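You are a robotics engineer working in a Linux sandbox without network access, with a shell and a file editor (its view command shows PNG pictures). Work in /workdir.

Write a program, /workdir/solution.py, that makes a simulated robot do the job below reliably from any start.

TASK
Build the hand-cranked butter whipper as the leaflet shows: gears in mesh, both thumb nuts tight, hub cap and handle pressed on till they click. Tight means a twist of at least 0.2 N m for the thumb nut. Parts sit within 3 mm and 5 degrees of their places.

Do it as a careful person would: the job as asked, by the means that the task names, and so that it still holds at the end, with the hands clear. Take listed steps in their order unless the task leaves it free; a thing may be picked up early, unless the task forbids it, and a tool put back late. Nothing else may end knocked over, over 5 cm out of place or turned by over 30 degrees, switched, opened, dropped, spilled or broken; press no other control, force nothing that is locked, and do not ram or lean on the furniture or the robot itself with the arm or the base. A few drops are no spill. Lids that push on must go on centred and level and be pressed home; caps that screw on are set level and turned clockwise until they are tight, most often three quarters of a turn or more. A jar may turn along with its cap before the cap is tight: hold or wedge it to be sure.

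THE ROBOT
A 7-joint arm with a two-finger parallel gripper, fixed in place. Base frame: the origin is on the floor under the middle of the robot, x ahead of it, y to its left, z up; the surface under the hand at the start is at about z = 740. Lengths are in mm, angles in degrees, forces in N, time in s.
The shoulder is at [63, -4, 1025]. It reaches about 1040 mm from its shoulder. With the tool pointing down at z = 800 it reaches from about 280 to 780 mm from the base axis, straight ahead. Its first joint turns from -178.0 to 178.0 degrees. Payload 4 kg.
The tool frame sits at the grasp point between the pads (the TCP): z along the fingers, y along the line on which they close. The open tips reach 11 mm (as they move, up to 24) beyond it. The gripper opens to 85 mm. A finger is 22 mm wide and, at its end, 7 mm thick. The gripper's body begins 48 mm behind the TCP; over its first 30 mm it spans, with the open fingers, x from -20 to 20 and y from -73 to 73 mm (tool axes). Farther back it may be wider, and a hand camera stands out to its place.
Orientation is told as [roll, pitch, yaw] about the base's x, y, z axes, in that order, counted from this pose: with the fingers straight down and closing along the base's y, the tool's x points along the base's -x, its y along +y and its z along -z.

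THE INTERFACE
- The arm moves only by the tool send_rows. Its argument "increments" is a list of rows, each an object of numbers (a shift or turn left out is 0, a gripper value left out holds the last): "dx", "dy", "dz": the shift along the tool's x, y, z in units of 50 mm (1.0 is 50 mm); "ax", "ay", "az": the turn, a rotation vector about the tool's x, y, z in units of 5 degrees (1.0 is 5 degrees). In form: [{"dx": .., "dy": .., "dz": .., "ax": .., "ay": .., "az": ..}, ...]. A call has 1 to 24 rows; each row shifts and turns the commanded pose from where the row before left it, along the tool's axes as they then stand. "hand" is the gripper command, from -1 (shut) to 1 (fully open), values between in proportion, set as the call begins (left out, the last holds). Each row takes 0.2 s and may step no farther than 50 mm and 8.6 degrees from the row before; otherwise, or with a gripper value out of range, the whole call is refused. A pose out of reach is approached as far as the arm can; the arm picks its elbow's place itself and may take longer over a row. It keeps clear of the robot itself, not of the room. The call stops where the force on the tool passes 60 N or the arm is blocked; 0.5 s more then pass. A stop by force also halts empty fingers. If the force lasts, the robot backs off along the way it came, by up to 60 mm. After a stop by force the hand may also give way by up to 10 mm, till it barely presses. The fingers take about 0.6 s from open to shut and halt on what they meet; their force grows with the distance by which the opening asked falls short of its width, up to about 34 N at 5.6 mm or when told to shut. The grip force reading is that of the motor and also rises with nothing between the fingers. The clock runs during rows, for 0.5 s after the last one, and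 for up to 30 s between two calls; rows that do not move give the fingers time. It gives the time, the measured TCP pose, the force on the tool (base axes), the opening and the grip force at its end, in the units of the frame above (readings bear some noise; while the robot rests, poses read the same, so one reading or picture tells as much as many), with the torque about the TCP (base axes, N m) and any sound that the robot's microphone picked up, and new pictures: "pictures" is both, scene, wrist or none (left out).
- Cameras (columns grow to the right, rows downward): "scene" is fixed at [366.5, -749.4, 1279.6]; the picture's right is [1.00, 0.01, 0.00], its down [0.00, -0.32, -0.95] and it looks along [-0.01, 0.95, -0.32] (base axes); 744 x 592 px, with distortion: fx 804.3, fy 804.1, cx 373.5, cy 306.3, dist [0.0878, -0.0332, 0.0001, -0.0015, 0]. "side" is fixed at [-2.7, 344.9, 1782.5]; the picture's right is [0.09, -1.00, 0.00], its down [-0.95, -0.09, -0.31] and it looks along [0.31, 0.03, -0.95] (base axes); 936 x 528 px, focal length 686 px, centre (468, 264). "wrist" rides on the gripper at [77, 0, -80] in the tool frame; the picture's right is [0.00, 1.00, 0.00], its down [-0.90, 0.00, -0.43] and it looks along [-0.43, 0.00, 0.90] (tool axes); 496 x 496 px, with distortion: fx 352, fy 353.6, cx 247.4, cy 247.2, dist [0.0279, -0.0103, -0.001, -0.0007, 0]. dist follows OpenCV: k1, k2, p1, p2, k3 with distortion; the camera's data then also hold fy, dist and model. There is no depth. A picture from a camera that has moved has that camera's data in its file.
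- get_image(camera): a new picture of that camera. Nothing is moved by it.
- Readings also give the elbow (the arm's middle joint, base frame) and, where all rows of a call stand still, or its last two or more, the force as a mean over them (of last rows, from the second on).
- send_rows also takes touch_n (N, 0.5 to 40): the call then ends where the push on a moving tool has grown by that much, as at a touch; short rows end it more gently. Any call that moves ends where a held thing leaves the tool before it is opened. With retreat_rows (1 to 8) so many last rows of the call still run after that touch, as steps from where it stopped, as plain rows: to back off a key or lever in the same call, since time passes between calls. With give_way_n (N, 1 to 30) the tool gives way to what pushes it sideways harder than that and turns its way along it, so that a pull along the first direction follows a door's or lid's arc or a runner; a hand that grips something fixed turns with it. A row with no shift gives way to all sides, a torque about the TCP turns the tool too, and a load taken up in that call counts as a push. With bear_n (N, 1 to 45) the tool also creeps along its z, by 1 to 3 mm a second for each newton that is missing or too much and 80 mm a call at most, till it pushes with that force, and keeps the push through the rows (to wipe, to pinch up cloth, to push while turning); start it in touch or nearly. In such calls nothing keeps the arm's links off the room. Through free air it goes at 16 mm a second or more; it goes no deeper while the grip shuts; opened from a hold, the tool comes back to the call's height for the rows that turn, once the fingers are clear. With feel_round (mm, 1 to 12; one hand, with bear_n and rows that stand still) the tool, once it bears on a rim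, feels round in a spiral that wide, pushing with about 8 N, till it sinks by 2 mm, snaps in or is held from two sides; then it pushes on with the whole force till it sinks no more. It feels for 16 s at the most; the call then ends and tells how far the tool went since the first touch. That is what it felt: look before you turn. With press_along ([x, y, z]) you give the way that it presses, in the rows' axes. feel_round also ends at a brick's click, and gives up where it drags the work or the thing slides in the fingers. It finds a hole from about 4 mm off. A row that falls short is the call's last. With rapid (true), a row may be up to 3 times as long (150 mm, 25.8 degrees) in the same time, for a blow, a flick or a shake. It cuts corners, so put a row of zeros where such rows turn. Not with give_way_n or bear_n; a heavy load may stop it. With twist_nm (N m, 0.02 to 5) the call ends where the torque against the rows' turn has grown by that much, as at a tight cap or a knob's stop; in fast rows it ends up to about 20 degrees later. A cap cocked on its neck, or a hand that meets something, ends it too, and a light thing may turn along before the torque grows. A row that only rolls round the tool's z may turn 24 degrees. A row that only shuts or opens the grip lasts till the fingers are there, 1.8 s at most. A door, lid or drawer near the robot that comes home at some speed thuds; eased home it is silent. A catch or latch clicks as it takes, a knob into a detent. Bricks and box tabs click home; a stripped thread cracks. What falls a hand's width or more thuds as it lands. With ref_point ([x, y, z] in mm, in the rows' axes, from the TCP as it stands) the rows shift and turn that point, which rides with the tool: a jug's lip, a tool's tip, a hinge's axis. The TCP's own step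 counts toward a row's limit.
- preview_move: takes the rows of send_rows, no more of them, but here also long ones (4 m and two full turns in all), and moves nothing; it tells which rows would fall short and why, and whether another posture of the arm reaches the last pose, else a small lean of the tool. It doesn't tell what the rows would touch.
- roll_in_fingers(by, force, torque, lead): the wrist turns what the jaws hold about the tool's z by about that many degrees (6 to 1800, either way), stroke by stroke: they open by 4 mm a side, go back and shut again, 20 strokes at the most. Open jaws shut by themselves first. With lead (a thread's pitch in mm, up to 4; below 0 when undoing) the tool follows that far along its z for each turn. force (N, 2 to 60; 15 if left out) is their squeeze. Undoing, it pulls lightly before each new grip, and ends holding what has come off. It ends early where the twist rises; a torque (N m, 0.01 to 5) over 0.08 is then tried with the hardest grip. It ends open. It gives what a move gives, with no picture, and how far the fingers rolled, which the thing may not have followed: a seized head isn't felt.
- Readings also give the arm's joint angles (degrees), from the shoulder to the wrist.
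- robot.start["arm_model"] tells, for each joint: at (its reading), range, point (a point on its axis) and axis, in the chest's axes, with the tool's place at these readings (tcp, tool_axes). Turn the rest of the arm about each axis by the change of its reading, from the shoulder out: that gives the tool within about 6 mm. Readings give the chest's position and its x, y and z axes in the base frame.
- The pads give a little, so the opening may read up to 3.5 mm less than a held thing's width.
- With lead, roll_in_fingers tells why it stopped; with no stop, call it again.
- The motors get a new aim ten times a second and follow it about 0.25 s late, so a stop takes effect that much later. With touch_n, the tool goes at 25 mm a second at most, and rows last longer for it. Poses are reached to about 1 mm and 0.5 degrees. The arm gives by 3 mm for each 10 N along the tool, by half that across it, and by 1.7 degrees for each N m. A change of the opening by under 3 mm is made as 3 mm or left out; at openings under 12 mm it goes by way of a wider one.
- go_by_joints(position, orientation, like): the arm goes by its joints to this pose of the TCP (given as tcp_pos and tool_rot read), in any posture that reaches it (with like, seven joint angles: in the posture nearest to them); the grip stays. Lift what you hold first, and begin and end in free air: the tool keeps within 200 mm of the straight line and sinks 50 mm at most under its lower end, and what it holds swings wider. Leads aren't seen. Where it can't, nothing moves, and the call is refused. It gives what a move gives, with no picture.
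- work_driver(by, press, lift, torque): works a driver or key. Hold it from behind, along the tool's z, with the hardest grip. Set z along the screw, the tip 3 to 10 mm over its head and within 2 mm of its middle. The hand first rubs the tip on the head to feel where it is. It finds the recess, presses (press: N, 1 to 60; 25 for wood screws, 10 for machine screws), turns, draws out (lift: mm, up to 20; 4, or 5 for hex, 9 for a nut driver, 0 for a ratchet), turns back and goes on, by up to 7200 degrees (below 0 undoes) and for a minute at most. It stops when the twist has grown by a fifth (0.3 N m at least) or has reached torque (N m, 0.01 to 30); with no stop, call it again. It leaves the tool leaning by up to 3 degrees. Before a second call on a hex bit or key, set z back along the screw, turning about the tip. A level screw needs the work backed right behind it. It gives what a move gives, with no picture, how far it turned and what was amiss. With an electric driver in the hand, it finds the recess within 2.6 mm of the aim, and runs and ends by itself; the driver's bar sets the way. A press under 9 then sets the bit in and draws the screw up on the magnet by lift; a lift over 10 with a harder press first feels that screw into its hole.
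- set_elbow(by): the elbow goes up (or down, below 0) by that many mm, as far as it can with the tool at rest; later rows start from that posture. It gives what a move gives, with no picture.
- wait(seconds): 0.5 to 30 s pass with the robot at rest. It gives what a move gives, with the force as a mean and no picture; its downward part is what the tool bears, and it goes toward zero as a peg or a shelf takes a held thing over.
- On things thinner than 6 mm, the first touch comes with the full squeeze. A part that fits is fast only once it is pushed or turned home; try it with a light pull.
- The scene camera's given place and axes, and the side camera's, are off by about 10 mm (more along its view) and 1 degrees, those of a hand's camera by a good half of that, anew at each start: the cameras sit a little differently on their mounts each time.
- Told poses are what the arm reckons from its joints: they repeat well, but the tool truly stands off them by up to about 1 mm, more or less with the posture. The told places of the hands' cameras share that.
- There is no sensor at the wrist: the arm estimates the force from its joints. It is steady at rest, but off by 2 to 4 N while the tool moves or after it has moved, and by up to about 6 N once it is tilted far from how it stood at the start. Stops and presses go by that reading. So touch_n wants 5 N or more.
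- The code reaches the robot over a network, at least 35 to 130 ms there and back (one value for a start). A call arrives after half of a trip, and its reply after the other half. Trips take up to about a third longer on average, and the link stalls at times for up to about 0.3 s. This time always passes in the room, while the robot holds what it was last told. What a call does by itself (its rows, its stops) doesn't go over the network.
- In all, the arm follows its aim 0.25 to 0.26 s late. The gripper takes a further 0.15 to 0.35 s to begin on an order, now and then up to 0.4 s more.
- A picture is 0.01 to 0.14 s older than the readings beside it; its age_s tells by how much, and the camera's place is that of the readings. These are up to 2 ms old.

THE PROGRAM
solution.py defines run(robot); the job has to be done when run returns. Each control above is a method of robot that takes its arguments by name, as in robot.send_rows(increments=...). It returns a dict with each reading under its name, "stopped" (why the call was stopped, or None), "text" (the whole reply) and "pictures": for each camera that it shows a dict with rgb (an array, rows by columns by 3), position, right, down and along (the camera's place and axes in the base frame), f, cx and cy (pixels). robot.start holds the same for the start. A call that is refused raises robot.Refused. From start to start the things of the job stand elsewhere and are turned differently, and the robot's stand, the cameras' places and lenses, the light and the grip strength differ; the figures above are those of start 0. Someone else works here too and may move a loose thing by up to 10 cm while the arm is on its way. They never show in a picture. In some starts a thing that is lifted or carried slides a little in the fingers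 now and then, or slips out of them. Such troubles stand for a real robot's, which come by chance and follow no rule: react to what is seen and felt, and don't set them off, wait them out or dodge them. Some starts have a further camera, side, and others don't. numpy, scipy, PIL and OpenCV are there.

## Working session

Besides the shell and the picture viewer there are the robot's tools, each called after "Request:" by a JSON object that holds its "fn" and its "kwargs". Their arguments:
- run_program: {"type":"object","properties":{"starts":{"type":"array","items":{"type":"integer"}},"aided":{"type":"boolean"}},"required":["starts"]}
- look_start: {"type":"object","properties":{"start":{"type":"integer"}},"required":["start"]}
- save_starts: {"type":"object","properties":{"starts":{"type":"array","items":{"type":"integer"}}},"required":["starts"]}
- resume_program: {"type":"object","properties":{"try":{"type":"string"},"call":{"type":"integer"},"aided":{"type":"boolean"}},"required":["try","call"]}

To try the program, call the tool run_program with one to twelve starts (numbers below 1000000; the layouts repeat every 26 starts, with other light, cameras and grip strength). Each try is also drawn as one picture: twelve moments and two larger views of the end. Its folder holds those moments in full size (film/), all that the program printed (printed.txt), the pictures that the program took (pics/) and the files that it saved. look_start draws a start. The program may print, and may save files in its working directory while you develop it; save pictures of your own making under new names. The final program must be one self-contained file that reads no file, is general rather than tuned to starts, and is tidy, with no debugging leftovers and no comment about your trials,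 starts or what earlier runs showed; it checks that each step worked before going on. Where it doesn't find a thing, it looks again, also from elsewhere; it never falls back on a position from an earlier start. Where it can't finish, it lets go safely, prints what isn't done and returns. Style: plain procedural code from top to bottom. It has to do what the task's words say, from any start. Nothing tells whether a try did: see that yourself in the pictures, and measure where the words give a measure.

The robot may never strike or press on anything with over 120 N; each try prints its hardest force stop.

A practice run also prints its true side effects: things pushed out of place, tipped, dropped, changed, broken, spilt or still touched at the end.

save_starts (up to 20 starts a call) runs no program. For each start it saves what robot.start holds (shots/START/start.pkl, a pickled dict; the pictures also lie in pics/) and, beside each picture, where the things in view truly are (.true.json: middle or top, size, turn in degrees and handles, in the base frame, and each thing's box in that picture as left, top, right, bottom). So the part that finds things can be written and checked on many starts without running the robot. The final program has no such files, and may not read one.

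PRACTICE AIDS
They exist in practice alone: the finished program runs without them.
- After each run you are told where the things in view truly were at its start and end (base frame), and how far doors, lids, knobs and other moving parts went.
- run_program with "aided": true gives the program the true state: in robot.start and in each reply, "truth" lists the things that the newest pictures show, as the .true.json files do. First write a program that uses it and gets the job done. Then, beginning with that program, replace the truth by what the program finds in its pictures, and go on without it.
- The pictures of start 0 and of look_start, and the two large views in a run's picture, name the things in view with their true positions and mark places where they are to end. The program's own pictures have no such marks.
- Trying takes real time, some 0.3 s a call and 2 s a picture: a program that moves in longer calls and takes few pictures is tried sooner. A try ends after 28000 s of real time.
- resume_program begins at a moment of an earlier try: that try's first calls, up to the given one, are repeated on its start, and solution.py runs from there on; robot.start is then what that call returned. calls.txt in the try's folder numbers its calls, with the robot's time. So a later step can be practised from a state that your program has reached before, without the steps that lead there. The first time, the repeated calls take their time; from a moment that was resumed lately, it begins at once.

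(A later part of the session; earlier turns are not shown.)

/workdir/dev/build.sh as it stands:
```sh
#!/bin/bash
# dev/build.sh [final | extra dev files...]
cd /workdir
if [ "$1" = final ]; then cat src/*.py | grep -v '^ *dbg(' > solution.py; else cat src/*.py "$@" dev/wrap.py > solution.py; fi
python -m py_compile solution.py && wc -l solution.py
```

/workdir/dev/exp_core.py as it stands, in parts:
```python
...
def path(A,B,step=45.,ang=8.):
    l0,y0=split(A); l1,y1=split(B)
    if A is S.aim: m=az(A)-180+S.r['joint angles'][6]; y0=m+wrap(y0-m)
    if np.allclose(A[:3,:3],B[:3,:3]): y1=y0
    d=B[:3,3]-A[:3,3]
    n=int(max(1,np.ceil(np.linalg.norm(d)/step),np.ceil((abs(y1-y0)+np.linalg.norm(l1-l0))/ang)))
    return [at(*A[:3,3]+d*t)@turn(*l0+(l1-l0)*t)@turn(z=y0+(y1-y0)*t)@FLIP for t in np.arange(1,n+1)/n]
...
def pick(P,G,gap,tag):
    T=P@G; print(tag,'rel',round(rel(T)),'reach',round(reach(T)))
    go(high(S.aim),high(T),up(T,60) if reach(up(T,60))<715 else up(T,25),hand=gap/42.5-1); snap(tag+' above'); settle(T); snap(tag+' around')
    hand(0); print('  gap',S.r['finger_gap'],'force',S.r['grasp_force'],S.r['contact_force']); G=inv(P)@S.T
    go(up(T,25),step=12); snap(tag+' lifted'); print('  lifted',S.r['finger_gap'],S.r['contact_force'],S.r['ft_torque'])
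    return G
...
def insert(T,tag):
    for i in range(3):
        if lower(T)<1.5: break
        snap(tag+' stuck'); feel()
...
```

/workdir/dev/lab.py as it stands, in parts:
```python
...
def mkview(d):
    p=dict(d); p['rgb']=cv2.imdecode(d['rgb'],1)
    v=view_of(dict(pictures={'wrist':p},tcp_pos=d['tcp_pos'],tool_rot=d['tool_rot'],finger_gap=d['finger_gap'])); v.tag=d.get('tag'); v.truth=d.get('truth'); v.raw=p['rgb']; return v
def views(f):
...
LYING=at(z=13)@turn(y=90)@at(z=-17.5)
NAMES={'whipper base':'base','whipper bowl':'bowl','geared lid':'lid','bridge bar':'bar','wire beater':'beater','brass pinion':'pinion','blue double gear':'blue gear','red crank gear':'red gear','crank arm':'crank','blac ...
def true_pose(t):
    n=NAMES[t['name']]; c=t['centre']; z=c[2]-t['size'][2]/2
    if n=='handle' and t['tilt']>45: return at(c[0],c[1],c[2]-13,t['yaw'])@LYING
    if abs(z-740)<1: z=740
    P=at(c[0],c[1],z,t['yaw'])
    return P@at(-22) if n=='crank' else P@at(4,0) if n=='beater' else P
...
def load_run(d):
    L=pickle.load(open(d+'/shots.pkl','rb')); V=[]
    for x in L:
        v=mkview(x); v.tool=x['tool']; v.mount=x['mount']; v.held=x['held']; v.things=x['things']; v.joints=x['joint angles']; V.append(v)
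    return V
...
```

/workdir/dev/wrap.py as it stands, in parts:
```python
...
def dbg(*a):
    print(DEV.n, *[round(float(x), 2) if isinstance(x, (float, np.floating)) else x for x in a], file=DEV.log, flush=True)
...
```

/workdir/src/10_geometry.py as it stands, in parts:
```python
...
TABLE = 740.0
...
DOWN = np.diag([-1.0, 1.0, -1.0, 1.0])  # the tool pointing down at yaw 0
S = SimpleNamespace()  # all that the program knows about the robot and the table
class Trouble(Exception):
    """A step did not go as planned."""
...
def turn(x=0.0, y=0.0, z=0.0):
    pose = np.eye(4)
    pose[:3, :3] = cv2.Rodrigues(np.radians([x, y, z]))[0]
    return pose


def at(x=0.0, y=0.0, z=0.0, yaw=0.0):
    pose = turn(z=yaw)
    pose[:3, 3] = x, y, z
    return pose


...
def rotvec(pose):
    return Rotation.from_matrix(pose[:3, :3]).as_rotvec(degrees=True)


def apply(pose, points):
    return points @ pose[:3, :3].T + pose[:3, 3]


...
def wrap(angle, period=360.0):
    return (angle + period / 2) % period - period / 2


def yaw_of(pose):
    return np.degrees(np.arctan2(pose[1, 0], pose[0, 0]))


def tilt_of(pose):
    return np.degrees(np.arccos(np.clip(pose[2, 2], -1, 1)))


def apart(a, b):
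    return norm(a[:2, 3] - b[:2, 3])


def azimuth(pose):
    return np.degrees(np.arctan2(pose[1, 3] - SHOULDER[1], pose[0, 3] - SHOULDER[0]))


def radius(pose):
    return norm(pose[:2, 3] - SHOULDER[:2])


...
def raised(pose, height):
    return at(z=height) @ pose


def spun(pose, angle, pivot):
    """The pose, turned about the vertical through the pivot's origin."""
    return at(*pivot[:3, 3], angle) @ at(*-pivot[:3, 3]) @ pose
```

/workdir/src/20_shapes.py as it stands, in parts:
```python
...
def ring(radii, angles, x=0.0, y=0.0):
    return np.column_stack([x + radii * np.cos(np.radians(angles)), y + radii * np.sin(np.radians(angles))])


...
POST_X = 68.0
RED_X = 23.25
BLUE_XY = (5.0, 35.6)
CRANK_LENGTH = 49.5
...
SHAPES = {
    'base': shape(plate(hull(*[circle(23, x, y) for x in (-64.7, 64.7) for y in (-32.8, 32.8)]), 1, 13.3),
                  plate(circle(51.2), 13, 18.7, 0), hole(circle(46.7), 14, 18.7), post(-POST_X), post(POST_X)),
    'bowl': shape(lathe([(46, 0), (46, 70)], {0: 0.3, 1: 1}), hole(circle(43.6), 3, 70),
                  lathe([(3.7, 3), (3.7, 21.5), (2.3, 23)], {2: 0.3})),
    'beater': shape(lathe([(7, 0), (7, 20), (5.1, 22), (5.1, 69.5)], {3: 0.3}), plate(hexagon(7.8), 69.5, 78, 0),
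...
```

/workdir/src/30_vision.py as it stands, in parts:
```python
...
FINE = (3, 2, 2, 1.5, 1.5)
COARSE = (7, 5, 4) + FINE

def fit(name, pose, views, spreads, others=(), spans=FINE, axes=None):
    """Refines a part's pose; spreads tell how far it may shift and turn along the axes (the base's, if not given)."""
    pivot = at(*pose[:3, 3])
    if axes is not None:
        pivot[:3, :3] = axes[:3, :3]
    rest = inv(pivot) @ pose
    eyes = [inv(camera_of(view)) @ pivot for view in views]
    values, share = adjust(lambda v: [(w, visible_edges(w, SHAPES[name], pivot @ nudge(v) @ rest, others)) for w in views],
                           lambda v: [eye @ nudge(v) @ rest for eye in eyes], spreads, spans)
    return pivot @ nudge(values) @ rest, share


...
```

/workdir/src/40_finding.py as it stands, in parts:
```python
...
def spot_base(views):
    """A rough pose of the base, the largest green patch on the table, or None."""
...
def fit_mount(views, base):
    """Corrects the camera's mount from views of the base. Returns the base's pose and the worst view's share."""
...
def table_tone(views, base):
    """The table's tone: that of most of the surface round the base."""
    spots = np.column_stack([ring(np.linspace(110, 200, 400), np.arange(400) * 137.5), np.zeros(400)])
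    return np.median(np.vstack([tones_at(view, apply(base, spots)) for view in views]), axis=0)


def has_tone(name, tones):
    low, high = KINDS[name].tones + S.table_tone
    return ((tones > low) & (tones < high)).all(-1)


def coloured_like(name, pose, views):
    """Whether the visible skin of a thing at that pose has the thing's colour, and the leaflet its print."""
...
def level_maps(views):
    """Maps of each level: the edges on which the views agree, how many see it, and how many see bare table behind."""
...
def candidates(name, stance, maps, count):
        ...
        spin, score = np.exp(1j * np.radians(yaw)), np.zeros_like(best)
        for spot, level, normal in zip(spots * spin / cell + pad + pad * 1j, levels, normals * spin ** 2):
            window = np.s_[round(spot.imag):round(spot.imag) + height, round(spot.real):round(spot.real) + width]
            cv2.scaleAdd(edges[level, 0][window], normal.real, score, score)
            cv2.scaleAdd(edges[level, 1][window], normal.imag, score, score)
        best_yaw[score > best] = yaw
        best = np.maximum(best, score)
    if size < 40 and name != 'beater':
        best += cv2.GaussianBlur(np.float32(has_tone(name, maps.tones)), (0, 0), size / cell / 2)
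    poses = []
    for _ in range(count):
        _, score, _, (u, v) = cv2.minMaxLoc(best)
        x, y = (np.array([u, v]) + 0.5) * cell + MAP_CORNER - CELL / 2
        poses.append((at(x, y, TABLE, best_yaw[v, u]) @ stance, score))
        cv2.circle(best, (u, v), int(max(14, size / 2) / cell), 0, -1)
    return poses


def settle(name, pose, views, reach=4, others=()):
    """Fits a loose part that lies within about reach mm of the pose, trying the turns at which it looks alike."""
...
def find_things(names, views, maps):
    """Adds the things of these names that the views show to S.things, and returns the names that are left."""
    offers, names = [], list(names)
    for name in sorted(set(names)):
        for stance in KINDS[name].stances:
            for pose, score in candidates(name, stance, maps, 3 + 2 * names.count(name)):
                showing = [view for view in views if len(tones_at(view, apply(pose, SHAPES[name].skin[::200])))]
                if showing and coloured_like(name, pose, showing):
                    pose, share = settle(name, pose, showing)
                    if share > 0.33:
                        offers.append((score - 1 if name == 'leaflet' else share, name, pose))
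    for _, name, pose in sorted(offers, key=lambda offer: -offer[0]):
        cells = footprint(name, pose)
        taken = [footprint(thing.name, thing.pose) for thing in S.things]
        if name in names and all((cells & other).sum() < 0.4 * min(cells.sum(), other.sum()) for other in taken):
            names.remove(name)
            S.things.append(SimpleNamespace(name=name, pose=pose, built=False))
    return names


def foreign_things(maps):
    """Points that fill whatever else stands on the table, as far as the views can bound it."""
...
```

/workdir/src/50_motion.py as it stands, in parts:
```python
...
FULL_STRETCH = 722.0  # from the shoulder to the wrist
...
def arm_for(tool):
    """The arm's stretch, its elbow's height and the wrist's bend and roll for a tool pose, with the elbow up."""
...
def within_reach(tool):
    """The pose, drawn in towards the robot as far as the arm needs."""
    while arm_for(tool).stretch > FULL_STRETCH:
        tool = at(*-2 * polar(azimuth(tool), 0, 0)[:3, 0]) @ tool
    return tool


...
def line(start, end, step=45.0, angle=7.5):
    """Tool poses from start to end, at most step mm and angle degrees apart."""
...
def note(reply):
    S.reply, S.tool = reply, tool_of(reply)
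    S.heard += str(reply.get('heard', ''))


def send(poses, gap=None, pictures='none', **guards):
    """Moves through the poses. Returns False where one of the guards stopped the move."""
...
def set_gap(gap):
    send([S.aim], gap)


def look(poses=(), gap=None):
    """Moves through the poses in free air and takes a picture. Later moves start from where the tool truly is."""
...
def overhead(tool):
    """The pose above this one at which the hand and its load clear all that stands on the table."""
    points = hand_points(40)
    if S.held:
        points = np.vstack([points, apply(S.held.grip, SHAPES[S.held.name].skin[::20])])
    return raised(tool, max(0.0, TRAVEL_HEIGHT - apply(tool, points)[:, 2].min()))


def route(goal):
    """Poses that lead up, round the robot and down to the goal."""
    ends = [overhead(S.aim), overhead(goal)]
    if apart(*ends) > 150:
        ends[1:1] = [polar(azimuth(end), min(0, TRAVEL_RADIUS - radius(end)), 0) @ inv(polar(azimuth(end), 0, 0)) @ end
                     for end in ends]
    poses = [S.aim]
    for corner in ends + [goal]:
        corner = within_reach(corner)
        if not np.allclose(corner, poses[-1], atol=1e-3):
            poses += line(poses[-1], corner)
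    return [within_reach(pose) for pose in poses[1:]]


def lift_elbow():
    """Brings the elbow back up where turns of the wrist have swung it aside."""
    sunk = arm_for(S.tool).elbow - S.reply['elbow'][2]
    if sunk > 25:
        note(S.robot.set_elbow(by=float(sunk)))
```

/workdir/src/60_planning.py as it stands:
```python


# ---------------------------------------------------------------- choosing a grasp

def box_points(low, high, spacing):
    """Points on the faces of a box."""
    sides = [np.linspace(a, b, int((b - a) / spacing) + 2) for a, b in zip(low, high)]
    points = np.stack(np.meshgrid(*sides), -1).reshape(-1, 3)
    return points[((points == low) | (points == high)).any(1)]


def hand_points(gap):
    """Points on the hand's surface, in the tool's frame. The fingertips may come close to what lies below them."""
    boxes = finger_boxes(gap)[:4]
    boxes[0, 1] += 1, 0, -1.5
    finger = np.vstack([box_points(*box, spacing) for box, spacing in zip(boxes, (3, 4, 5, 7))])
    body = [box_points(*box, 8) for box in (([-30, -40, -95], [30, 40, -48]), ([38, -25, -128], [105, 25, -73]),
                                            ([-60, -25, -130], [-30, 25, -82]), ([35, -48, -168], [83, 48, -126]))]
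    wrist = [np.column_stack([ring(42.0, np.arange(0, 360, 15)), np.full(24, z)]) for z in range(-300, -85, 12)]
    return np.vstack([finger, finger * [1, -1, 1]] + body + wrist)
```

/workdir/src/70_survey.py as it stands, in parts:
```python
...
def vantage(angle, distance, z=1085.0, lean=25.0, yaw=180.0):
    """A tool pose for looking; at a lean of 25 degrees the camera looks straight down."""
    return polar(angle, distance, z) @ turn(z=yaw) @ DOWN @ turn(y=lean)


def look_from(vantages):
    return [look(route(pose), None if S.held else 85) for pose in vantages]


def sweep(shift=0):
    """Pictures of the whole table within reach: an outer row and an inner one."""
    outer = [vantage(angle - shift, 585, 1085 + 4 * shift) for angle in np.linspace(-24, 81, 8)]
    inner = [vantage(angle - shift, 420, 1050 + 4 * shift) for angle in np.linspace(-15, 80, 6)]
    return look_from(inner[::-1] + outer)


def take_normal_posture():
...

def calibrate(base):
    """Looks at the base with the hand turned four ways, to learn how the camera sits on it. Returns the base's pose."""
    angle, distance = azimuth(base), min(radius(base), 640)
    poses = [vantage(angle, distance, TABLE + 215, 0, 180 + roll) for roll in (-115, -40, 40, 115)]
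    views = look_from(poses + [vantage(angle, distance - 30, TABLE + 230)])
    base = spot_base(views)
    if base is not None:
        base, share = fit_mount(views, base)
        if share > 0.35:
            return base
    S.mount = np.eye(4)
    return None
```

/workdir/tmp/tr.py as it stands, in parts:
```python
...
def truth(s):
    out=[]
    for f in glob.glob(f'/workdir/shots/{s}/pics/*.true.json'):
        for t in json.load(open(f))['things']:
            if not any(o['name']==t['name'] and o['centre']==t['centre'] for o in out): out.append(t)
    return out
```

View /workdir/tmp/a.jpg

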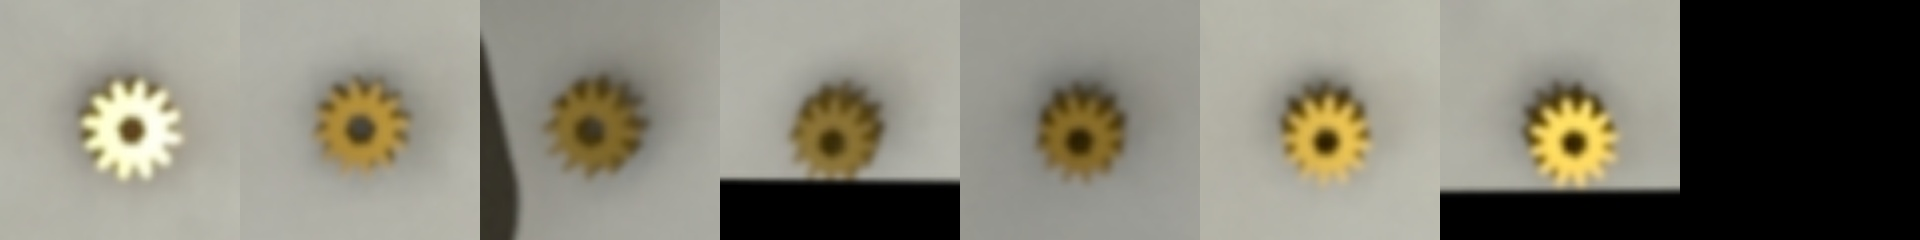

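```bash
cd /workdir; python - <<'EOF'
p='/workdir/src/40_finding.py'; s=open(p).read()
s=s.replace("""        best += cv2.GaussianBlur(np.float32(has_tone(name, maps.tones)), (0, 0), size / cell / 2)
""","""        toned = np.float32(has_tone(name, maps.tones))
        best += cv2.GaussianBlur(toned, (0, 0), size / cell / 2) - cv2.GaussianBlur(toned, (0, 0), size / cell * 1.5)
""")
s=s.replace("maps, 3 + 2 * names.count(name)):","maps, 4 if name in ('base', 'lid', 'bar', 'leaflet') else 10):")
s=s.replace("""                        offers.append((score - 1 if name == 'leaflet' else share, name, pose))""","""                        merit = score - 1 - apart(pose, S.base.pose) / 2000 if name == 'leaflet' else share
                        offers.append((merit, name, pose))""")
s=s.replace("SimpleNamespace(name=name, pose=pose, built=False)","SimpleNamespace(name=name, pose=pose, built=False, lost=False)")
open(p,'w').write(s)
p='/workdir/src/30_vision.py'; s=open(p).read()
s=s.replace('''spans=FINE, axes=None):
    """Refines a part's pose; spreads tell how far it may shift and turn along the axes (the base's, if not given)."""
    pivot = at(*pose[:3, 3])
    if axes is not None:
        pivot[:3, :3] = axes[:3, :3]
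''','''spans=FINE, pivot=None):
    """Refines a part's pose; spreads tell how far it may shift and turn in the pivot's frame (upright at its origin)."""
    pivot = at(*pose[:3, 3]) if pivot is None else pivot
''')
open(p,'w').write(s)
p='/workdir/src/50_motion.py'; s=open(p).read()
s=s.replace("""        corner = within_reach(corner)
        if not np.allclose""","""        if not np.allclose""")
open(p,'w').write(s)
EOF
cat >> src/60_planning.py <<'EOF'


ANY_YAW = np.arange(0, 360, 15)
ASTRIDE_A_GAP = np.arange(15, 360, 30)  # each pad meets two teeth of twelve
LEANS = (0, 8, -8, 16, -16, 24, -24, 32, 40)
ABOVE_PART = 45.0


def hold(width, spots, yaws=ANY_YAW, leans=LEANS):
    """How a part is held: its width there, and upright frames at the fingertips' depth, closing along their y."""
    return SimpleNamespace(width=width, frames=[spot @ turn(z=yaw) for spot in spots for yaw in yaws], leans=leans)


HOLDS = {
    'bowl': hold(3, [turn(z=yaw) @ at(0, 44.8, 48) for yaw in ANY_YAW], (0, 180)),
    'beater': hold(10.2, [at(z=52)]),
    'lid': hold(7.8, [at(RED_X, 0, 21)]),
    'pinion': hold(26.9, [at(z=2)], ASTRIDE_A_GAP),
    'blue gear': hold(26.9, [at(z=12.5)], ASTRIDE_A_GAP),
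    'red gear': hold(18, [at(z=20)]),
    'sleeve': hold(17, [at(z=11)]),
    'bar': hold(28, [at(x, 0, z) for x in (0, -12) for z in (-1, 0.8)], (0, 180), LEANS[:7]),
    'nut': hold(27, [at(z=2.5)]),
    'crank': hold(27, [at(z=1.5)], (0, 180)),
    'cap': hold(20, [at(z=2)]),
    'handle': hold(26, [at(z=17)]),
    'lying handle': hold(26, [inv(LYING) @ at(5, 0, 13) @ turn(x=roll) @ at(z=abs(roll) / 2 - 11) for roll in (0, -14, 14)],
                         (0, 180), (-30, -22, -15, 15, 25, 35, 45, 55)),
}


def tool_at(frame, lean):
    """The tool's pose with its fingertips at the frame, leaning about the line on which they close."""
    return raised_in(frame, 7 * abs(np.sin(np.radians(lean)))) @ DOWN @ turn(y=lean) @ at(np.clip(lean / 4, -4, 4), 0, -24.2)


def raised_in(frame, height):
    return frame @ at(z=height)


def strain(tool, rise):
    """The cost of a pose for the arm, which must also be able to rise from it."""
    arm, lean = arm_for(tool), 180 - tilt_of(tool)
    stretch = arm_for(raised(tool, rise)).stretch
    beyond = [stretch - FULL_STRETCH, abs(arm.roll) - 150, arm.bend - 108, 20 - arm.bend, lean - 80]
    return ((lean / 12) ** 2 + (arm.roll / 50) ** 2 + (max(0, stretch - 690) / 12) ** 2
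            + sum(300 + 20 * excess for excess in beyond if excess > 0))


def crowding(obstacles, tool, hand):
    """The cost of the hand's nearness to the table, to known things and to foreign ones."""
    points, cost = apply(tool, hand), 0.0
    for tree, limit in ((obstacles, np.inf), (S.foreign, 120)):
        gaps = np.minimum(tree.query(points, distance_upper_bound=14)[0], points[:, 2] - TABLE)
        nearest = np.maximum(np.sort(gaps)[:8], 0)
        cost = max(cost, min(limit, 10 * np.exp(-nearest / 2).sum() + 200 * (nearest[0] < 1.3)))
    return cost


def obstacles_of(things):
    return cKDTree(np.vstack([apply(thing.pose, SHAPES[thing.name].skin) for thing in things]))


def open_gap(width):
    return max(width + 12, 22)


def loose_gap(width):
    return max(width + 6, 16)


def choose_grasp(thing, seats, rise):
    """The best way to take a thing and bring it to one of the seats, each given as (pose, cost)."""
    lying = tilt_of(thing.pose) > 45
    how = HOLDS['lying ' * lying + thing.name]
    here, there = obstacles_of(S.things), obstacles_of([t for t in S.things if t is not thing])
    opened, loosened = hand_points(open_gap(how.width)), hand_points(loose_gap(how.width))
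    options = []
    for frame in how.frames:
        for lean in how.leans:
            grasp = tool_at(frame, lean)
            tool = thing.pose @ grasp
            nearby = apart(tool, S.aim) < 60
            options.append((strain(tool, ABOVE_PART) + nearby * norm(rotvec(inv(S.aim) @ tool)) / 5, frame, grasp))
    best, known = SimpleNamespace(cost=np.inf), {}
    for cost, frame, grasp in sorted(options, key=lambda option: option[0]):
        if cost < best.cost:
            cost += crowding(here, thing.pose @ grasp, opened)
        ends = [(cost + extra + strain(seat @ grasp, rise), seat) for seat, extra in seats if cost < best.cost]
        for total, seat in sorted(ends, key=lambda end: end[0]):
            if total < best.cost:
                key = (np.round(seat @ grasp, 2) + 0.0).tobytes()
                if key not in known:
                    known[key] = crowding(there, seat @ grasp, loosened)
                if total + known[key] < best.cost:
                    best = SimpleNamespace(cost=total + known[key], thing=thing, frame=frame, grasp=grasp, seat=seat,
                                           width=how.width)
    return best
EOF
python - <<'EOF'
p='/workdir/src/60_planning.py'; s=open(p).read()
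s=s.replace("""    return raised_in(frame, 7 * abs(np.sin(np.radians(lean)))) @ DOWN @ turn(y=lean) @ at(np.clip(lean / 4, -4, 4), 0, -24.2)


def raised_in(frame, height):
    return frame @ at(z=height)
""","""    corner_drop = 7 * abs(np.sin(np.radians(lean)))
    return frame @ at(z=corner_drop) @ DOWN @ turn(y=lean) @ at(np.clip(lean / 2, -4, 4), 0, -24.2)
""")
open(p,'w').write(s)
p='/workdir/src/70_survey.py'; s=open(p).read()
a=s.index("def calibrate(")
s=s[:a]+'''def calibrate(base):
    """Looks at the base with the hand turned four ways, to learn how the camera sits on it. Returns the base's pose."""
    angle, distance = azimuth(base), min(radius(base), 640)
    poses = [vantage(angle, distance, TABLE + 225, 0, 180 + roll) for roll in (-115, -40, 40, 115)]
    views = look_from(poses + [vantage(angle, distance - 30, TABLE + 230)])
    base = spot_base(views)
    if base is not None:
        base, share = fit_mount(views, base)
        dbg('calibration', share, S.mount[:3, 3], rotvec(S.mount))
        if share > 0.35:
            return base
    S.mount = np.eye(4)
    return None


def survey_table():
    """Calibrates the camera, and finds the parts and what stands near them."""
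    missing = [step.name for step in STEPS] + ['leaflet']
    views = []
    for shift in (0, 7, -7):
        views = views[-14:] + sweep(shift)
        if not S.calibrated:
            rough = spot_base(views[-14:])
            pose = None if rough is None else calibrate(rough)
            if pose is None:
                views = []
                continue
            S.base, S.calibrated = SimpleNamespace(name='base', pose=pose, built=True, lost=False), True
            S.things, S.table_tone = [S.base], table_tone(views, pose)
        maps = level_maps(views)
        missing = find_things(missing, views, maps)
        S.foreign = cKDTree(foreign_things(maps))
        dbg('survey, missing', missing)
        if set(missing) <= {'leaflet'}:
            return
    if not S.calibrated:
        raise Trouble('the base is nowhere to be seen')


def search(name, near):
    """Finds a part that is not where it was: first about that place, then all over the table."""
    angle, distance = np.clip(azimuth(near), -20, 72), np.clip(radius(near) - 40, 400, 585)
    close = [vantage(angle + side, distance - 50 * (side == 0), 1050) for side in (-11, 0, 11)]
    for shift in (None, 0, 7):
        views = look_from(close) if shift is None else sweep(shift)
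        if not find_things([name], views, level_maps(views)):
            dbg('found again', name, S.things[-1].pose[:3, 3], 'from', near[:3, 3])
            return S.things[-1]
    raise Trouble(f'the {name} is nowhere to be seen')
'''
open(p,'w').write(s)
EOF
cat > src/80_building.py <<'EOF'


# ---------------------------------------------------------------- taking a part

def remove(thing):
    S.things = [other for other in S.things if other is not thing]


def screens(thing):
    """The shapes and poses of the other things that may hide part of this one."""
    return [(SHAPES[other.name], other.pose) for other in S.things
            if other is not thing and other.name != 'leaflet' and (other is S.held or apart(other.pose, thing.pose) < 130)]


def lower(goal, force=6.0, beyond=3.0):
    """Goes straight down to the goal and a little beyond, up to a touch. Returns how far above the goal it ends."""
    above = raised(goal, S.aim[2, 3] - goal[2, 3])
    send(line(S.aim, above) + line(above, raised(goal, -beyond), 4), touch_n=force)
    return S.tool[2, 3] - goal[2, 3]


def rise(height, gap=None):
    send([within_reach(pose) for pose in line(S.aim, raised(S.aim, height), 15)], gap)


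def loose_parts(name):
    """The parts of that name that still lie on the table, after a search for those whose place is unknown."""
    for thing in [thing for thing in S.things if thing.lost]:
        remove(thing)
        search(thing.name, thing.pose)
    found = [thing for thing in S.things if thing.name == name and not thing.built]
    return found or [search(name, S.base.pose)]


def confirm(thing, view):
    """Corrects a loose part's pose from a close view, or finds that it is gone."""
    pose, share = settle(thing.name, thing.pose, [view], 4, screens(thing))
    dbg('  confirm', thing.name, view.index, share, (pose - thing.pose)[:3, 3], wrap(yaw_of(pose) - yaw_of(thing.pose)))
    if share < 0.36 or not coloured_like(thing.name, pose, [view]):
        thing.lost = True
        raise Trouble('it is no longer where it was')
    thing.pose = pose


def approach(step):
    """Brings the open fingers over a loose part and looks at it. Returns the chosen grasp."""
    options = seats(step)
    plans = [choose_grasp(thing, options, step.looks[0]) for thing in loose_parts(step.name)]
    plan = min(plans, key=lambda plan: plan.cost)
    for _ in range(3):
        above = raised(plan.thing.pose @ plan.grasp, ABOVE_PART)
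        dbg(step.name, 'plan', plan.cost, above[:3, 3], 'lean', 180 - tilt_of(above), 'rolls', arm_for(above).roll, arm_for(plan.seat @ plan.grasp).roll)
        confirm(plan.thing, look(route(above), open_gap(plan.width)))
        plan = choose_grasp(plan.thing, options, step.looks[0])
        change = inv(above) @ raised(plan.thing.pose @ plan.grasp, ABOVE_PART)
        if norm(change[:3, 3]) < 16 and norm(rotvec(change)) < 20:
            break
    return plan


def pick_up(step):
    plan = approach(step)
    thing, expected = plan.thing, plan.thing.pose
    goal = expected @ plan.grasp
    send([within_reach(pose) for pose in line(S.aim, raised(goal, ABOVE_PART - 5))])
    left = lower(goal, 7, 0)
    view = look()
    pose, share = fit(thing.name, expected, [view], [1.5, 1.5, 0.3, 0, 0, 2], screens(thing), COARSE)
    dbg('  around', view.index, 'left', left, share, (pose - expected)[:3, 3], (view.tool - goal)[:3, 3])
    if left > 2.5 or apart(pose, expected) > 2.5 or share < 0.3:
        raise Trouble('the fingers did not get round it')
    set_gap(0)
    if abs(S.reply['finger_gap'] - plan.width) > 2.5:
        raise Trouble('the fingers did not close on it')
    off_centre = (inv(view.tool) @ pose @ plan.frame)[1, 3]
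    thing.grip, thing.frame = at(y=-off_centre) @ inv(view.tool) @ pose, plan.frame
    thing.gap, thing.home, thing.share, S.held = S.reply['finger_gap'], pose, share, thing
    check_grip(look([within_reach(pose) for pose in line(S.aim, raised(S.aim, 35), 12)]), [1, 0.7, 0.3, 0.7, 1.5, 2])
    return plan.seat


def check_grip(view, spreads=(0.5, 0.3, 0.3, 0.4, 0.7, 1)):
    """Measures how the held part sits in the fingers; it may have slid."""
    thing = S.held
    expected = view.tool @ thing.grip
    pivot = expected @ thing.frame @ at(z=6)
    pose, share = fit(thing.name, expected, [view], spreads, pivot=pivot)
    if share < 0.88 * thing.share:
        slides = [at(x, 0, z) @ turn(y=a) for x, z, a in ((0, 0, 0), (0, -3, 0), (0, -7, 0), (4, 0, 0), (-4, 0, 0), (0, 0, 7), (0, 0, -7))]
        slid, better = max([fit(thing.name, pivot @ slide @ inv(pivot) @ expected, [view], [3, 0.5, 3, 1, 5, 4], (), COARSE, pivot)
                            for slide in slides], key=lambda fitted: fitted[1])
        dbg('  slid?', share, better, (inv(pivot) @ slid @ inv(expected) @ pivot)[:3, 3], rotvec(inv(pivot) @ slid @ inv(expected) @ pivot))
        if better > share + 0.08:
            pose, share = slid, better
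    dbg('  grip', view.index, share, (inv(pivot) @ pose @ inv(expected) @ pivot)[:3, 3], rotvec(inv(pivot) @ pose @ inv(expected) @ pivot), 'gap', view.gap)
    thing.pose, thing.grip, thing.share = pose, inv(view.tool) @ pose, share


def let_go():
    gap, S.held = loose_gap(S.held.gap), None
    set_gap(gap)


def put_back():
    """Sets the held part down where it was taken from."""
    thing = S.held
    goal = thing.home @ inv(thing.grip)
    send(route(raised(goal, 25)))
    lower(goal)
    let_go()
    thing.pose = thing.home
    rise(ABOVE_PART)


# ---------------------------------------------------------------- setting a part on

def step_of(name, host, xy, z, entry, period=0, mate=None, first_look=0):
    """A part goes to xy in its host's frame, z over the table, entry mm below where it first meets what takes it.

    It fits at every period degrees (0: at any turn) from the turn of its mate, or else of its host.
    """
    return SimpleNamespace(name=name, host=host, xy=xy, z=z, entry=entry, period=period, mate=mate,
                           looks=(first_look or entry + 14, entry + 5))


STEPS = [
    step_of('bowl', 'base', (0, 0), 14, 5, first_look=30),
    step_of('beater', 'bowl', (0, 0), 20, 17, first_look=72),
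    step_of('lid', 'base', (0, 0), 84, 50, 180),
    step_of('pinion', 'lid', (0, 0), 90, 10, 60, 'beater', first_look=38),
    step_of('blue gear', 'lid', BLUE_XY, 90.3, 25, 360 / 24, 'pinion'),
    step_of('red gear', 'lid', (RED_X, 0), 103, 21, 360 / 28, 'blue gear'),
    step_of('sleeve', 'base', (-POST_X, 0), 90, 44),
    step_of('sleeve', 'base', (POST_X, 0), 90, 44),
    step_of('bar', 'base', (0, 0), 116, 41, 360),
    step_of('nut', 'base', (-POST_X, 0), 129.3, 4.7),
    step_of('nut', 'base', (POST_X, 0), 129.3, 4.7, first_look=30),
    step_of('crank', 'red gear', (0, 0), 138, 19, 60),
    step_of('cap', 'red gear', (0, 0), 150.5, 6.5),
    step_of('handle', 'crank', (CRANK_LENGTH, 0), 150, 14),
]


def built(name):
    return next(thing for thing in S.things if thing.name == name and thing.built)


def seats(step):
    """The poses in which the step's part fits, each with a cost."""
    x, y = (built(step.host).pose @ at(*step.xy))[:2, 3]
    mate = built(step.mate or step.host).pose
    yaw = yaw_of(mate) if step.period else 0
    if step.name in ('blue gear', 'red gear'):  # a gap faces a tooth of the mate's twelve
        towards = np.degrees(np.arctan2(y - mate[1, 3], x - mate[0, 3]))
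        yaw = towards + 180 + (0.5 - (yaw - towards) / 30) * step.period
    poses = [at(x, y, TABLE + step.z, yaw + angle) for angle in np.arange(0, 359, step.period or 15)]
    off_line = [wrap(yaw_of(pose) - yaw_of(S.base.pose)) for pose in poses]
    if step.name == 'lid':  # the crank's side should be within easy reach
        return [(pose, (max(0, radius(pose @ at(POST_X)) - 640) / 6) ** 2) for pose in poses]
    if step.name == 'red gear':  # its hexagon should let the crank lie along the bar
        return [(pose, abs(wrap(off, 60)) / 3) for pose, off in zip(poses, off_line)]
    return [(pose, 0) for pose, off in zip(poses, off_line) if step.name != 'crank' or abs(off) <= 30]


def shift_whipper(base_pose):
    change = base_pose @ inv(S.base.pose)
    for thing in S.things:
        if thing.built:
            thing.pose = change @ thing.pose


def check_whipper(step, view):
    """Measures where the base, the step's host and its mate stand."""
    pose, share = fit('base', S.base.pose, [view], [1.5, 1.5, 0.2, 0, 0, 1], screens(S.base), COARSE)
    dbg('  base', share, (pose - S.base.pose)[:3, 3], wrap(yaw_of(pose) - yaw_of(S.base.pose)))
    if share > 0.3:
        shift_whipper(at(*pose[:2, 3], TABLE, yaw_of(pose)))
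    for name, spreads in ((step.host, [0.5, 0.5, 0.2, 0, 0, 1]), (step.mate, [0.5, 0.5, 0.2, 0, 0, 4])):
        if name not in (None, 'base', 'beater'):
            thing = built(name)
            pose, part_share = fit(name, thing.pose, [view], spreads, screens(thing))
            dbg('  host', name, part_share, (pose - thing.pose)[:3, 3], wrap(yaw_of(pose) - yaw_of(thing.pose)))
            if part_share > 0.3:
                thing.pose = at(*pose[:2, 3], thing.pose[2, 3], yaw_of(pose))
            share = max(share, part_share)
    if share <= 0.3:
        raise Trouble('the whipper is no longer where it was')


def line_up(step, seat, height):
    """Holds the part over its seat and looks at both. Returns the seat as the picture shows it."""
    above = raised(seat @ inv(S.held.grip), height)
    view = look(route(above) if apart(above, S.aim) > 10 else [within_reach(pose) for pose in line(S.aim, above, 15)])
    check_grip(view)
    check_whipper(step, view)
    seat = min([pose for pose, _ in seats(step)], key=lambda pose: abs(wrap(yaw_of(pose) - yaw_of(seat))))
    dbg('  off', (S.held.pose - seat)[:3, 3], rotvec(S.held.pose @ inv(seat)))
    return seat


def set_on(step, seat):
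    """Lowers the held part on to its seat, feeling round for the way in where it stops short."""
    for height in step.looks:
        seat = line_up(step, seat, height)
    twist = {'pinion': 10, 'blue gear': 2.5, 'red gear': 2.2, 'crank': 3}.get(step.name, 0)
    left = step.entry
    for attempt in range(13):
        if attempt % 4 == 1 and left > step.entry - 4:
            seat = line_up(step, seat, step.looks[1])
        elif attempt:
            rise(3)
        stray = max(0, attempt - 1) ** 0.5 * (0.8 if left > step.entry - 4 else 0.3)
        tried = at(*ring(stray, 137.5 * attempt)[0]) @ seat @ turn(z=twist * (attempt + 1) // 2 * (-1) ** attempt * (attempt > 0))
        left = lower(tried @ inv(S.held.grip), 6 + attempt // 3)
        dbg('  lowered', attempt, 'left', left, (S.tool @ S.held.grip - tried)[:2, 3], S.reply['contact_force'])
        if left < 2:
            return tried
    raise Trouble('it does not go on')


def check_seated(thing, seat, view):
    pose, share = fit(thing.name, seat, [view], [1, 1, 2, 0, 0, 3], screens(thing), COARSE)
    dbg('  seated', view.index, share, (pose - seat)[:3, 3], wrap(yaw_of(pose) - yaw_of(seat)))
    if share < 0.3 or norm((pose - seat)[:3, 3]) > 3.5:
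        thing.lost = True
        raise Trouble('it is not seen in its place')
    pose = fit(thing.name, seat, [view], [0.7, 0.7, 0.2, 0, 0, 3], screens(thing))[0]
    thing.pose, thing.built = at(*pose[:2, 3], seat[2, 3], yaw_of(pose)), True


# ---------------------------------------------------------------- screwing and pressing

PITCH = 1.25
NUT_SEAT = TABLE + 122


def upright_holds(thing, depth, leans):
    """(lean, frame) for fingertips at that depth over the thing's underside, with the camera away from the robot."""
    frame = at(*raised(thing.pose, depth)[:3, 3], azimuth(thing.pose) + 180)
    return [(lean, frame) for lean in leans]


def tighten(nut):
    """Turns a nut down its thread, stroke by stroke, until it stops turning."""
    obstacles, hand = obstacles_of([thing for thing in S.things if thing is not nut]), hand_points(36)
    frame = at(*nut.pose[:2, 3], NUT_SEAT + 3, azimuth(nut.pose) + 180)

    def cost(way):
        tools = [tool_at(frame @ turn(z=angle), way[0]) for angle in np.linspace(-way[1] / 2, way[1] / 2, 7)]
        return 2000 / way[1] + max(strain(tool, 8) + crowding(obstacles, tool, hand) for tool in tools)

    lean, span = min([(lean, span) for lean in (0, 8, 16, 24) for span in (180, 140, 100, 70)], key=cost)
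    height, stops, total = nut.pose[2, 3] - NUT_SEAT, 0, 0
    dbg('  tighten lean', lean, 'span', span)
    for stroke in range(int(3200 / span)):
        first = tool_at(raised(frame, max(height, 0)) @ turn(z=span / 2), lean)
        if stroke == 0:
            send(route(raised(first, 25)), 36)
            look()
            lower(first, 7, 0)
        else:
            send(circling(S.aim, wrap(yaw_of(first) - yaw_of(S.aim) - 90) + 90, frame, first[2, 3] - S.aim[2, 3], lean) + [first])
        set_gap(0)
        gap = S.reply['finger_gap']
        if abs(gap - 27) > 2.5:
            raise Trouble('the fingers did not close on the nut')
        free = send(circling(first, -span, frame, -PITCH * span / 360 - 0.3, lean), twist_nm=0.3)
        turned = wrap(yaw_of(first) - yaw_of(S.tool) - 90) + 90
        total += turned
        dbg('  stroke', stroke, free, turned, total, 'z', S.tool[2, 3] - first[2, 3], S.reply['contact_force'], S.reply['ft_torque'], gap, S.reply['joint angles'][2], S.reply['joint angles'][6])
        set_gap(36)
        height -= PITCH * turned / 360
        stops = stops + 1 if not free and turned < 40 else 0
        if stops == 2:
            nut.pose = at(*nut.pose[:2, 3], NUT_SEAT)
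            return
    raise Trouble('the nut does not come tight')


def circling(tool, angle, pivot, climb, lean):
    """Poses that carry the tool round the pivot's vertical."""
    count = int(np.ceil(max(abs(angle), 1) / (8 if lean else 15)))
    return [raised(spun(tool, angle * k / count, pivot), climb * k / count) for k in range(1, count + 1)]


def press_home(thing):
    """Presses on a part's top with the shut fingers until it clicks."""
    top = raised(thing.pose, SHAPES[thing.name].skin[:, 2].max() + 0.5)
    frame = at(*top[:3, 3], azimuth(top) + 180)
    goal = min([frame @ DOWN @ turn(y=lean) @ at(z=-24.2) for lean in (0, 4, 8, 12, 16)], key=lambda tool: strain(tool, 12))
    look(route(raised(goal, 12)), 0)
    left = lower(goal)
    touching = S.aim
    for _ in range(8):
        if 'snap' in S.heard or 'click' in S.heard or abs(S.reply['contact_force'][2]) > 40:
            break
        send(line(S.aim, raised(S.aim, -4), 1.5))
        dbg('  press', left, (S.tool - goal)[:3, 3], S.reply['contact_force'])
    send(line(S.aim, raised(touching, 10), 8))
    if 'snap' not in S.heard and 'click' not in S.heard:
        raise Trouble('it did not click')


# ---------------------------------------------------------------- the job

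def build(step):
    seat = pick_up(step)
    thing, S.heard = S.held, ''
    seat = set_on(step, seat)
    if step.name == 'crank':
        angle = wrap(yaw_of(S.base.pose) - yaw_of(seat))
        send(circling(S.aim, angle, seat, 0, True))
        seat = spun(seat, angle, seat)
    let_go()
    thing.pose = seat
    check_seated(thing, seat, look([within_reach(pose) for pose in line(S.aim, raised(S.aim, 40), 15)]))
    if step.name == 'lid' and abs(wrap(yaw_of(thing.pose) - yaw_of(S.base.pose))) > 90:
        S.base.pose = S.base.pose @ turn(z=180)
    if step.name == 'nut':
        tighten(thing)
    if step.name in ('cap', 'handle'):
        press_home(thing)


def back_off():
    """Leaves the hand empty and clear of everything."""
    if S.held:
        rise(5)
        put_back()
    elif S.reply['finger_gap'] < 40 and overhead(S.aim)[2, 3] > S.aim[2, 3] + 1:
        set_gap(loose_gap(S.reply['finger_gap']))
    send([within_reach(pose) for pose in line(S.aim, overhead(S.aim), 25)])


def run(robot):
    S.robot, S.held, S.heard, S.things, S.camera_places = robot, None, '', [], []
    S.mount, S.calibrated = np.eye(4), False
    note(robot.start)
    S.aim = S.tool
    todo = list(STEPS)
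    try:
        take_normal_posture()
        survey_table()
        failures = 0
        while todo:
            try:
                build(todo[0])
                todo, failures = todo[1:], 0
            except Trouble as trouble:
                failures += 1
                print(f'{todo[0].name}: {trouble}')
                dbg('TROUBLE', todo[0].name, trouble)
                if failures == 3:
                    raise
            back_off()
            lift_elbow()
    except (Trouble, robot.Refused) as trouble:
        print(f'Stopped ({trouble}). Not done:', ', '.join(step.name for step in todo))
        back_off()
EOF
sed -i 's/turn(z=twist \* (attempt + 1) \/\/ 2 \* (-1) \*\* attempt \* (attempt > 0))/turn(z=twist * (0, 1, -1, 2, -2, 3)[attempt % 6])/' src/80_building.py
dev/build.sh
cat > tmp/p1.py <<'EOF'
exec(open('/workdir/dev/lab.py').read())
sys.path.insert(0,'/workdir/tmp'); from tr import truth
# offline: plan all steps on the true layouts
for s in map(int,sys.argv[1:]):
    T=[(NAMES[t['name']],true_pose(t)) for t in truth(s) if t['name'] in NAMES]
    S.things=[SimpleNamespace(name=n,pose=p@at(0,-90,2) if n=='leaflet' else p,built=n=='base',lost=False) for n,p in T]
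    S.base=built('base'); S.foreign=cKDTree([[0,0,0]]); S.aim=vantage(0,300); txt=''; t0=time.time()
    for st in STEPS:
        P=[choose_grasp(t,seats(st),st.looks[0]) for t in S.things if t.name==st.name and not t.built]
        if not P:
            txt+=f' {st.name}:none'; S.things.append(SimpleNamespace(name=st.name,pose=seats(st)[0][0],built=True)); continue
        p=min(P,key=lambda p:p.cost); a=p.thing.pose@p.grasp; b=p.seat@p.grasp
        if p.cost>45: txt+=f' [{st.name} {p.cost:.0f}: {strain(a,45):.0f}+{strain(b,st.looks[0]):.0f} lean{180-tilt_of(a):.0f} r{radius(a):.0f}]'
        p.thing.pose=p.seat; p.thing.built=True
        if st.name=='lid' and abs(wrap(yaw_of(p.seat)-yaw_of(S.base.pose)))>90: S.base.pose=S.base.pose@turn(z=180)
    print(s,txt,f'{time.time()-t0:.0f}s',flush=True)
EOF
echo "def dbg(*a): pass" >> dev/lab.py
export OMP_NUM_THREADS=1; (python tmp/p1.py $(seq 0 12) > tmp/o1.txt 2>&1 &  python tmp/p1.py $(seq 13 25) > tmp/o2.txt 2>&1; wait); cat tmp/o1.txt tmp/o2.txt
```

```text
1396 solution.py
Traceback (most recent call last):
  File "/workdir/tmp/p1.py", line 9, in <module>
    P=[choose_grasp(t,seats(st),st.looks[0]) for t in S.things if t.name==st.name and not t.built]
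       ~~~~~~~~~~~~^^^^^^^^^^^^^^^^^^^^^^^^^
  File "/workdir/src/60_planning.py", line 92, in choose_grasp
    how = HOLDS['lying ' * lying + thing.name]
                ~~~~~~~~~^~~~~~~
TypeError: can't multiply sequence by non-int of type 'numpy.bool'
Traceback (most recent call last):
  File "/workdir/tmp/p1.py", line 9, in <module>
    P=[choose_grasp(t,seats(st),st.looks[0]) for t in S.things if t.name==st.name and not t.built]
       ~~~~~~~~~~~~^^^^^^^^^^^^^^^^^^^^^^^^^
  File "/workdir/src/60_planning.py", line 92, in choose_grasp
    how = HOLDS['lying ' * lying + thing.name]
                ~~~~~~~~~^~~~~~~
TypeError: can't multiply sequence by non-int of type 'numpy.bool'
```

```bash
cd /workdir; python - <<'EOF'
p='/workdir/src/60_planning.py'; s=open(p).read()
s=s.replace("""    lying = tilt_of(thing.pose) > 45
    how = HOLDS['lying ' * lying + thing.name]
""","""    how = HOLDS['lying ' + thing.name if tilt_of(thing.pose) > 45 else thing.name]
""")
open(p,'w').write(s)
EOF
wc -l src/*.py
export OMP_NUM_THREADS=1; (python tmp/p1.py $(seq 0 12) > tmp/o1.txt 2>&1 &  python tmp/p1.py $(seq 13 25) > tmp/o2.txt 2>&1; wait); cat tmp/o1.txt tmp/o2.txt
```

```text
   92 src/10_geometry.py
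  188 src/20_shapes.py
  183 src/30_vision.py
  223 src/40_finding.py
  126 src/50_motion.py
  114 src/60_planning.py
   80 src/70_survey.py
  359 src/80_building.py
 1365 total
0  [bar 462: 450+7 lean16 r620] [handle 49: 5+39 lean26 r656] 13s
1  15s
2  14s
3  13s
4  12s
5  14s
6  [handle 51: 8+39 lean26 r610] 13s
7  [handle 53: 3+46 lean20 r635] 11s
8  13s
9  [bar 480: 468+8 lean8 r704] 13s
10  [handle 47: 5+39 lean26 r591] 12s
11  [handle 892: 11+877 lean20 r733] 15s
/workdir/src/50_motion.py:15: RuntimeWarning: invalid value encountered in sqrt
  forearm = cos * out - np.sqrt(1 - cos ** 2) * unit([0, 0, 1] - out[2] * out)
12  [handle 47: 22+16 lean47 r292] 12s
13  17s
14  [bar 514: 8+500 lean8 r673] 19s
15  [bar 403: 396+2 lean16 r551] 15s
16  13s
17  14s
18  13s
19  [handle 54: 3+46 lean20 r643] 15s
20  14s
21  [crank 241: 1+3 lean8 r520] [handle 55: 8+39 lean15 r719] 12s
22  [bar 2182: 1027+1145 lean0 r749] 15s
23  [handle 47: 3+40 lean20 r685] 11s
24  [crank 617: 13+593 lean16 r774] [handle 307: 7+31 lean33 r514] 12s
25  [lid 70: 10+11 lean32 r870] [crank 475: 5+460 lean16 r792] 14s
```

```bash
cd /workdir; sed -i 's|if p.cost>45: txt+=.*|f=lambda t,h:"r%.0f st%.0f roll%.0f bend%.0f"%(radius(t),arm_for(raised(t,h)).stretch,arm_for(t).roll,arm_for(t).bend)\n        if p.cost>60: txt+=f"\\n   [{st.name} {p.cost:.0f}: {strain(a,45):.0f}+{strain(b,st.looks[0]):.0f} lean{180-tilt_of(a):.0f} part yaw-az {wrap(yaw_of(p.thing.pose)-azimuth(p.thing.pose)):.0f} pick {f(a,45)} place {f(b,st.looks[0])} base r{radius(S.base.pose):.0f} yaw-az {wrap(yaw_of(S.base.pose)-azimuth(S.base.pose)):.0f}]"|' tmp/p1.py
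export OMP_NUM_THREADS=1; (python tmp/p1.py 0 9 11 14 15 > tmp/o1.txt 2>&1 &  python tmp/p1.py 21 22 24 25 > tmp/o2.txt 2>&1; wait); cat tmp/o1.txt tmp/o2.txt
cat > dev/x_reach.py <<'EOF'


def run(robot):
    S.robot, S.held, S.heard, S.things, S.camera_places = robot, None, '', [], []
    S.mount, S.calibrated = np.eye(4), False
    note(robot.start)
    S.aim = S.tool
    def visit(g, tag):
        try: send(line(S.aim, g))
        except Trouble as t: print('  trouble', t)
        print(tag, (S.tool - g)[:3, 3], rotvec(S.tool @ inv(g)), np.array(S.reply['joint angles']), 'reach' in S.reply['text'], np.array(S.reply['contact_force']))
    z = 950
    for st in (700, 722, 727, 731, 734, 737):
        visit(vantage(15, np.sqrt(st ** 2 - (z + 310 - 1025) ** 2), z, 0), st)
    for r in (560, 660):
        visit(vantage(15, r, z, 0), 'r%d' % r)
        for roll in (90, 150, 165, 178):
            visit(vantage(15, r, z, 0, 180 + roll), roll)
        visit(vantage(15, r, z, 0), 'back')
        lift_elbow(); print(S.reply['joint angles'])
EOF
dev/build.sh dev/x_reach.py
```

```text
0 
   [bar 462: 450+7 lean16 part yaw-az 14 pick r620 st546 roll-157 bend29 place r601 st716 roll-13 bend98 base r598 yaw-az 165] 14s
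9 
   [bar 480: 468+8 lean8 part yaw-az 19 pick r704 st671 roll-158 bend58 place r645 st722 roll-2 bend93 base r645 yaw-az 178] 14s
11 
   [handle 892: 11+877 lean20 part yaw-az -19 pick r733 st693 roll146 bend64 place r536 st466 roll-6 bend105 base r565 yaw-az -105] 16s
14 
   [bar 514: 8+500 lean8 part yaw-az 17 pick r673 st722 roll16 bend87 place r685 st680 roll-159 bend67 base r673 yaw-az -161] 15s
15 
   [bar 403: 396+2 lean16 part yaw-az -13 pick r551 st478 roll154 bend20 place r569 st686 roll-8 bend91 base r566 yaw-az 170] 13s
21 
   [crank 241: 1+3 lean8 part yaw-az -155 pick r520 st491 roll34 bend30 place r596 st619 roll72 bend65 base r606 yaw-az -117] 12s
22 
   [bar 2182: 1027+1145 lean0 part yaw-az -1 pick r749 st757 roll-1 bend95 place r700 st733 roll165 bend89 base r688 yaw-az 165] 15s
24 
   [crank 617: 13+593 lean16 part yaw-az -40 pick r774 st716 roll131 bend66 place r642 st736 roll-42 bend106 base r655 yaw-az 134]
   [handle 307: 7+31 lean33 part yaw-az -12 pick r514 st663 roll4 bend91 place r606 st673 roll-123 bend98 base r655 yaw-az 134] 12s
25 
   [lid 70: 10+11 lean32 part yaw-az -29 pick r870 st711 roll3 bend43 place r679 st650 roll-95 bend63 base r685 yaw-az -96]
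   [crank 475: 5+460 lean16 part yaw-az 4 pick r792 st712 roll5 bend59 place r683 st729 roll-103 bend95 base r685 yaw-az -96] 14s
1415 solution.py
```

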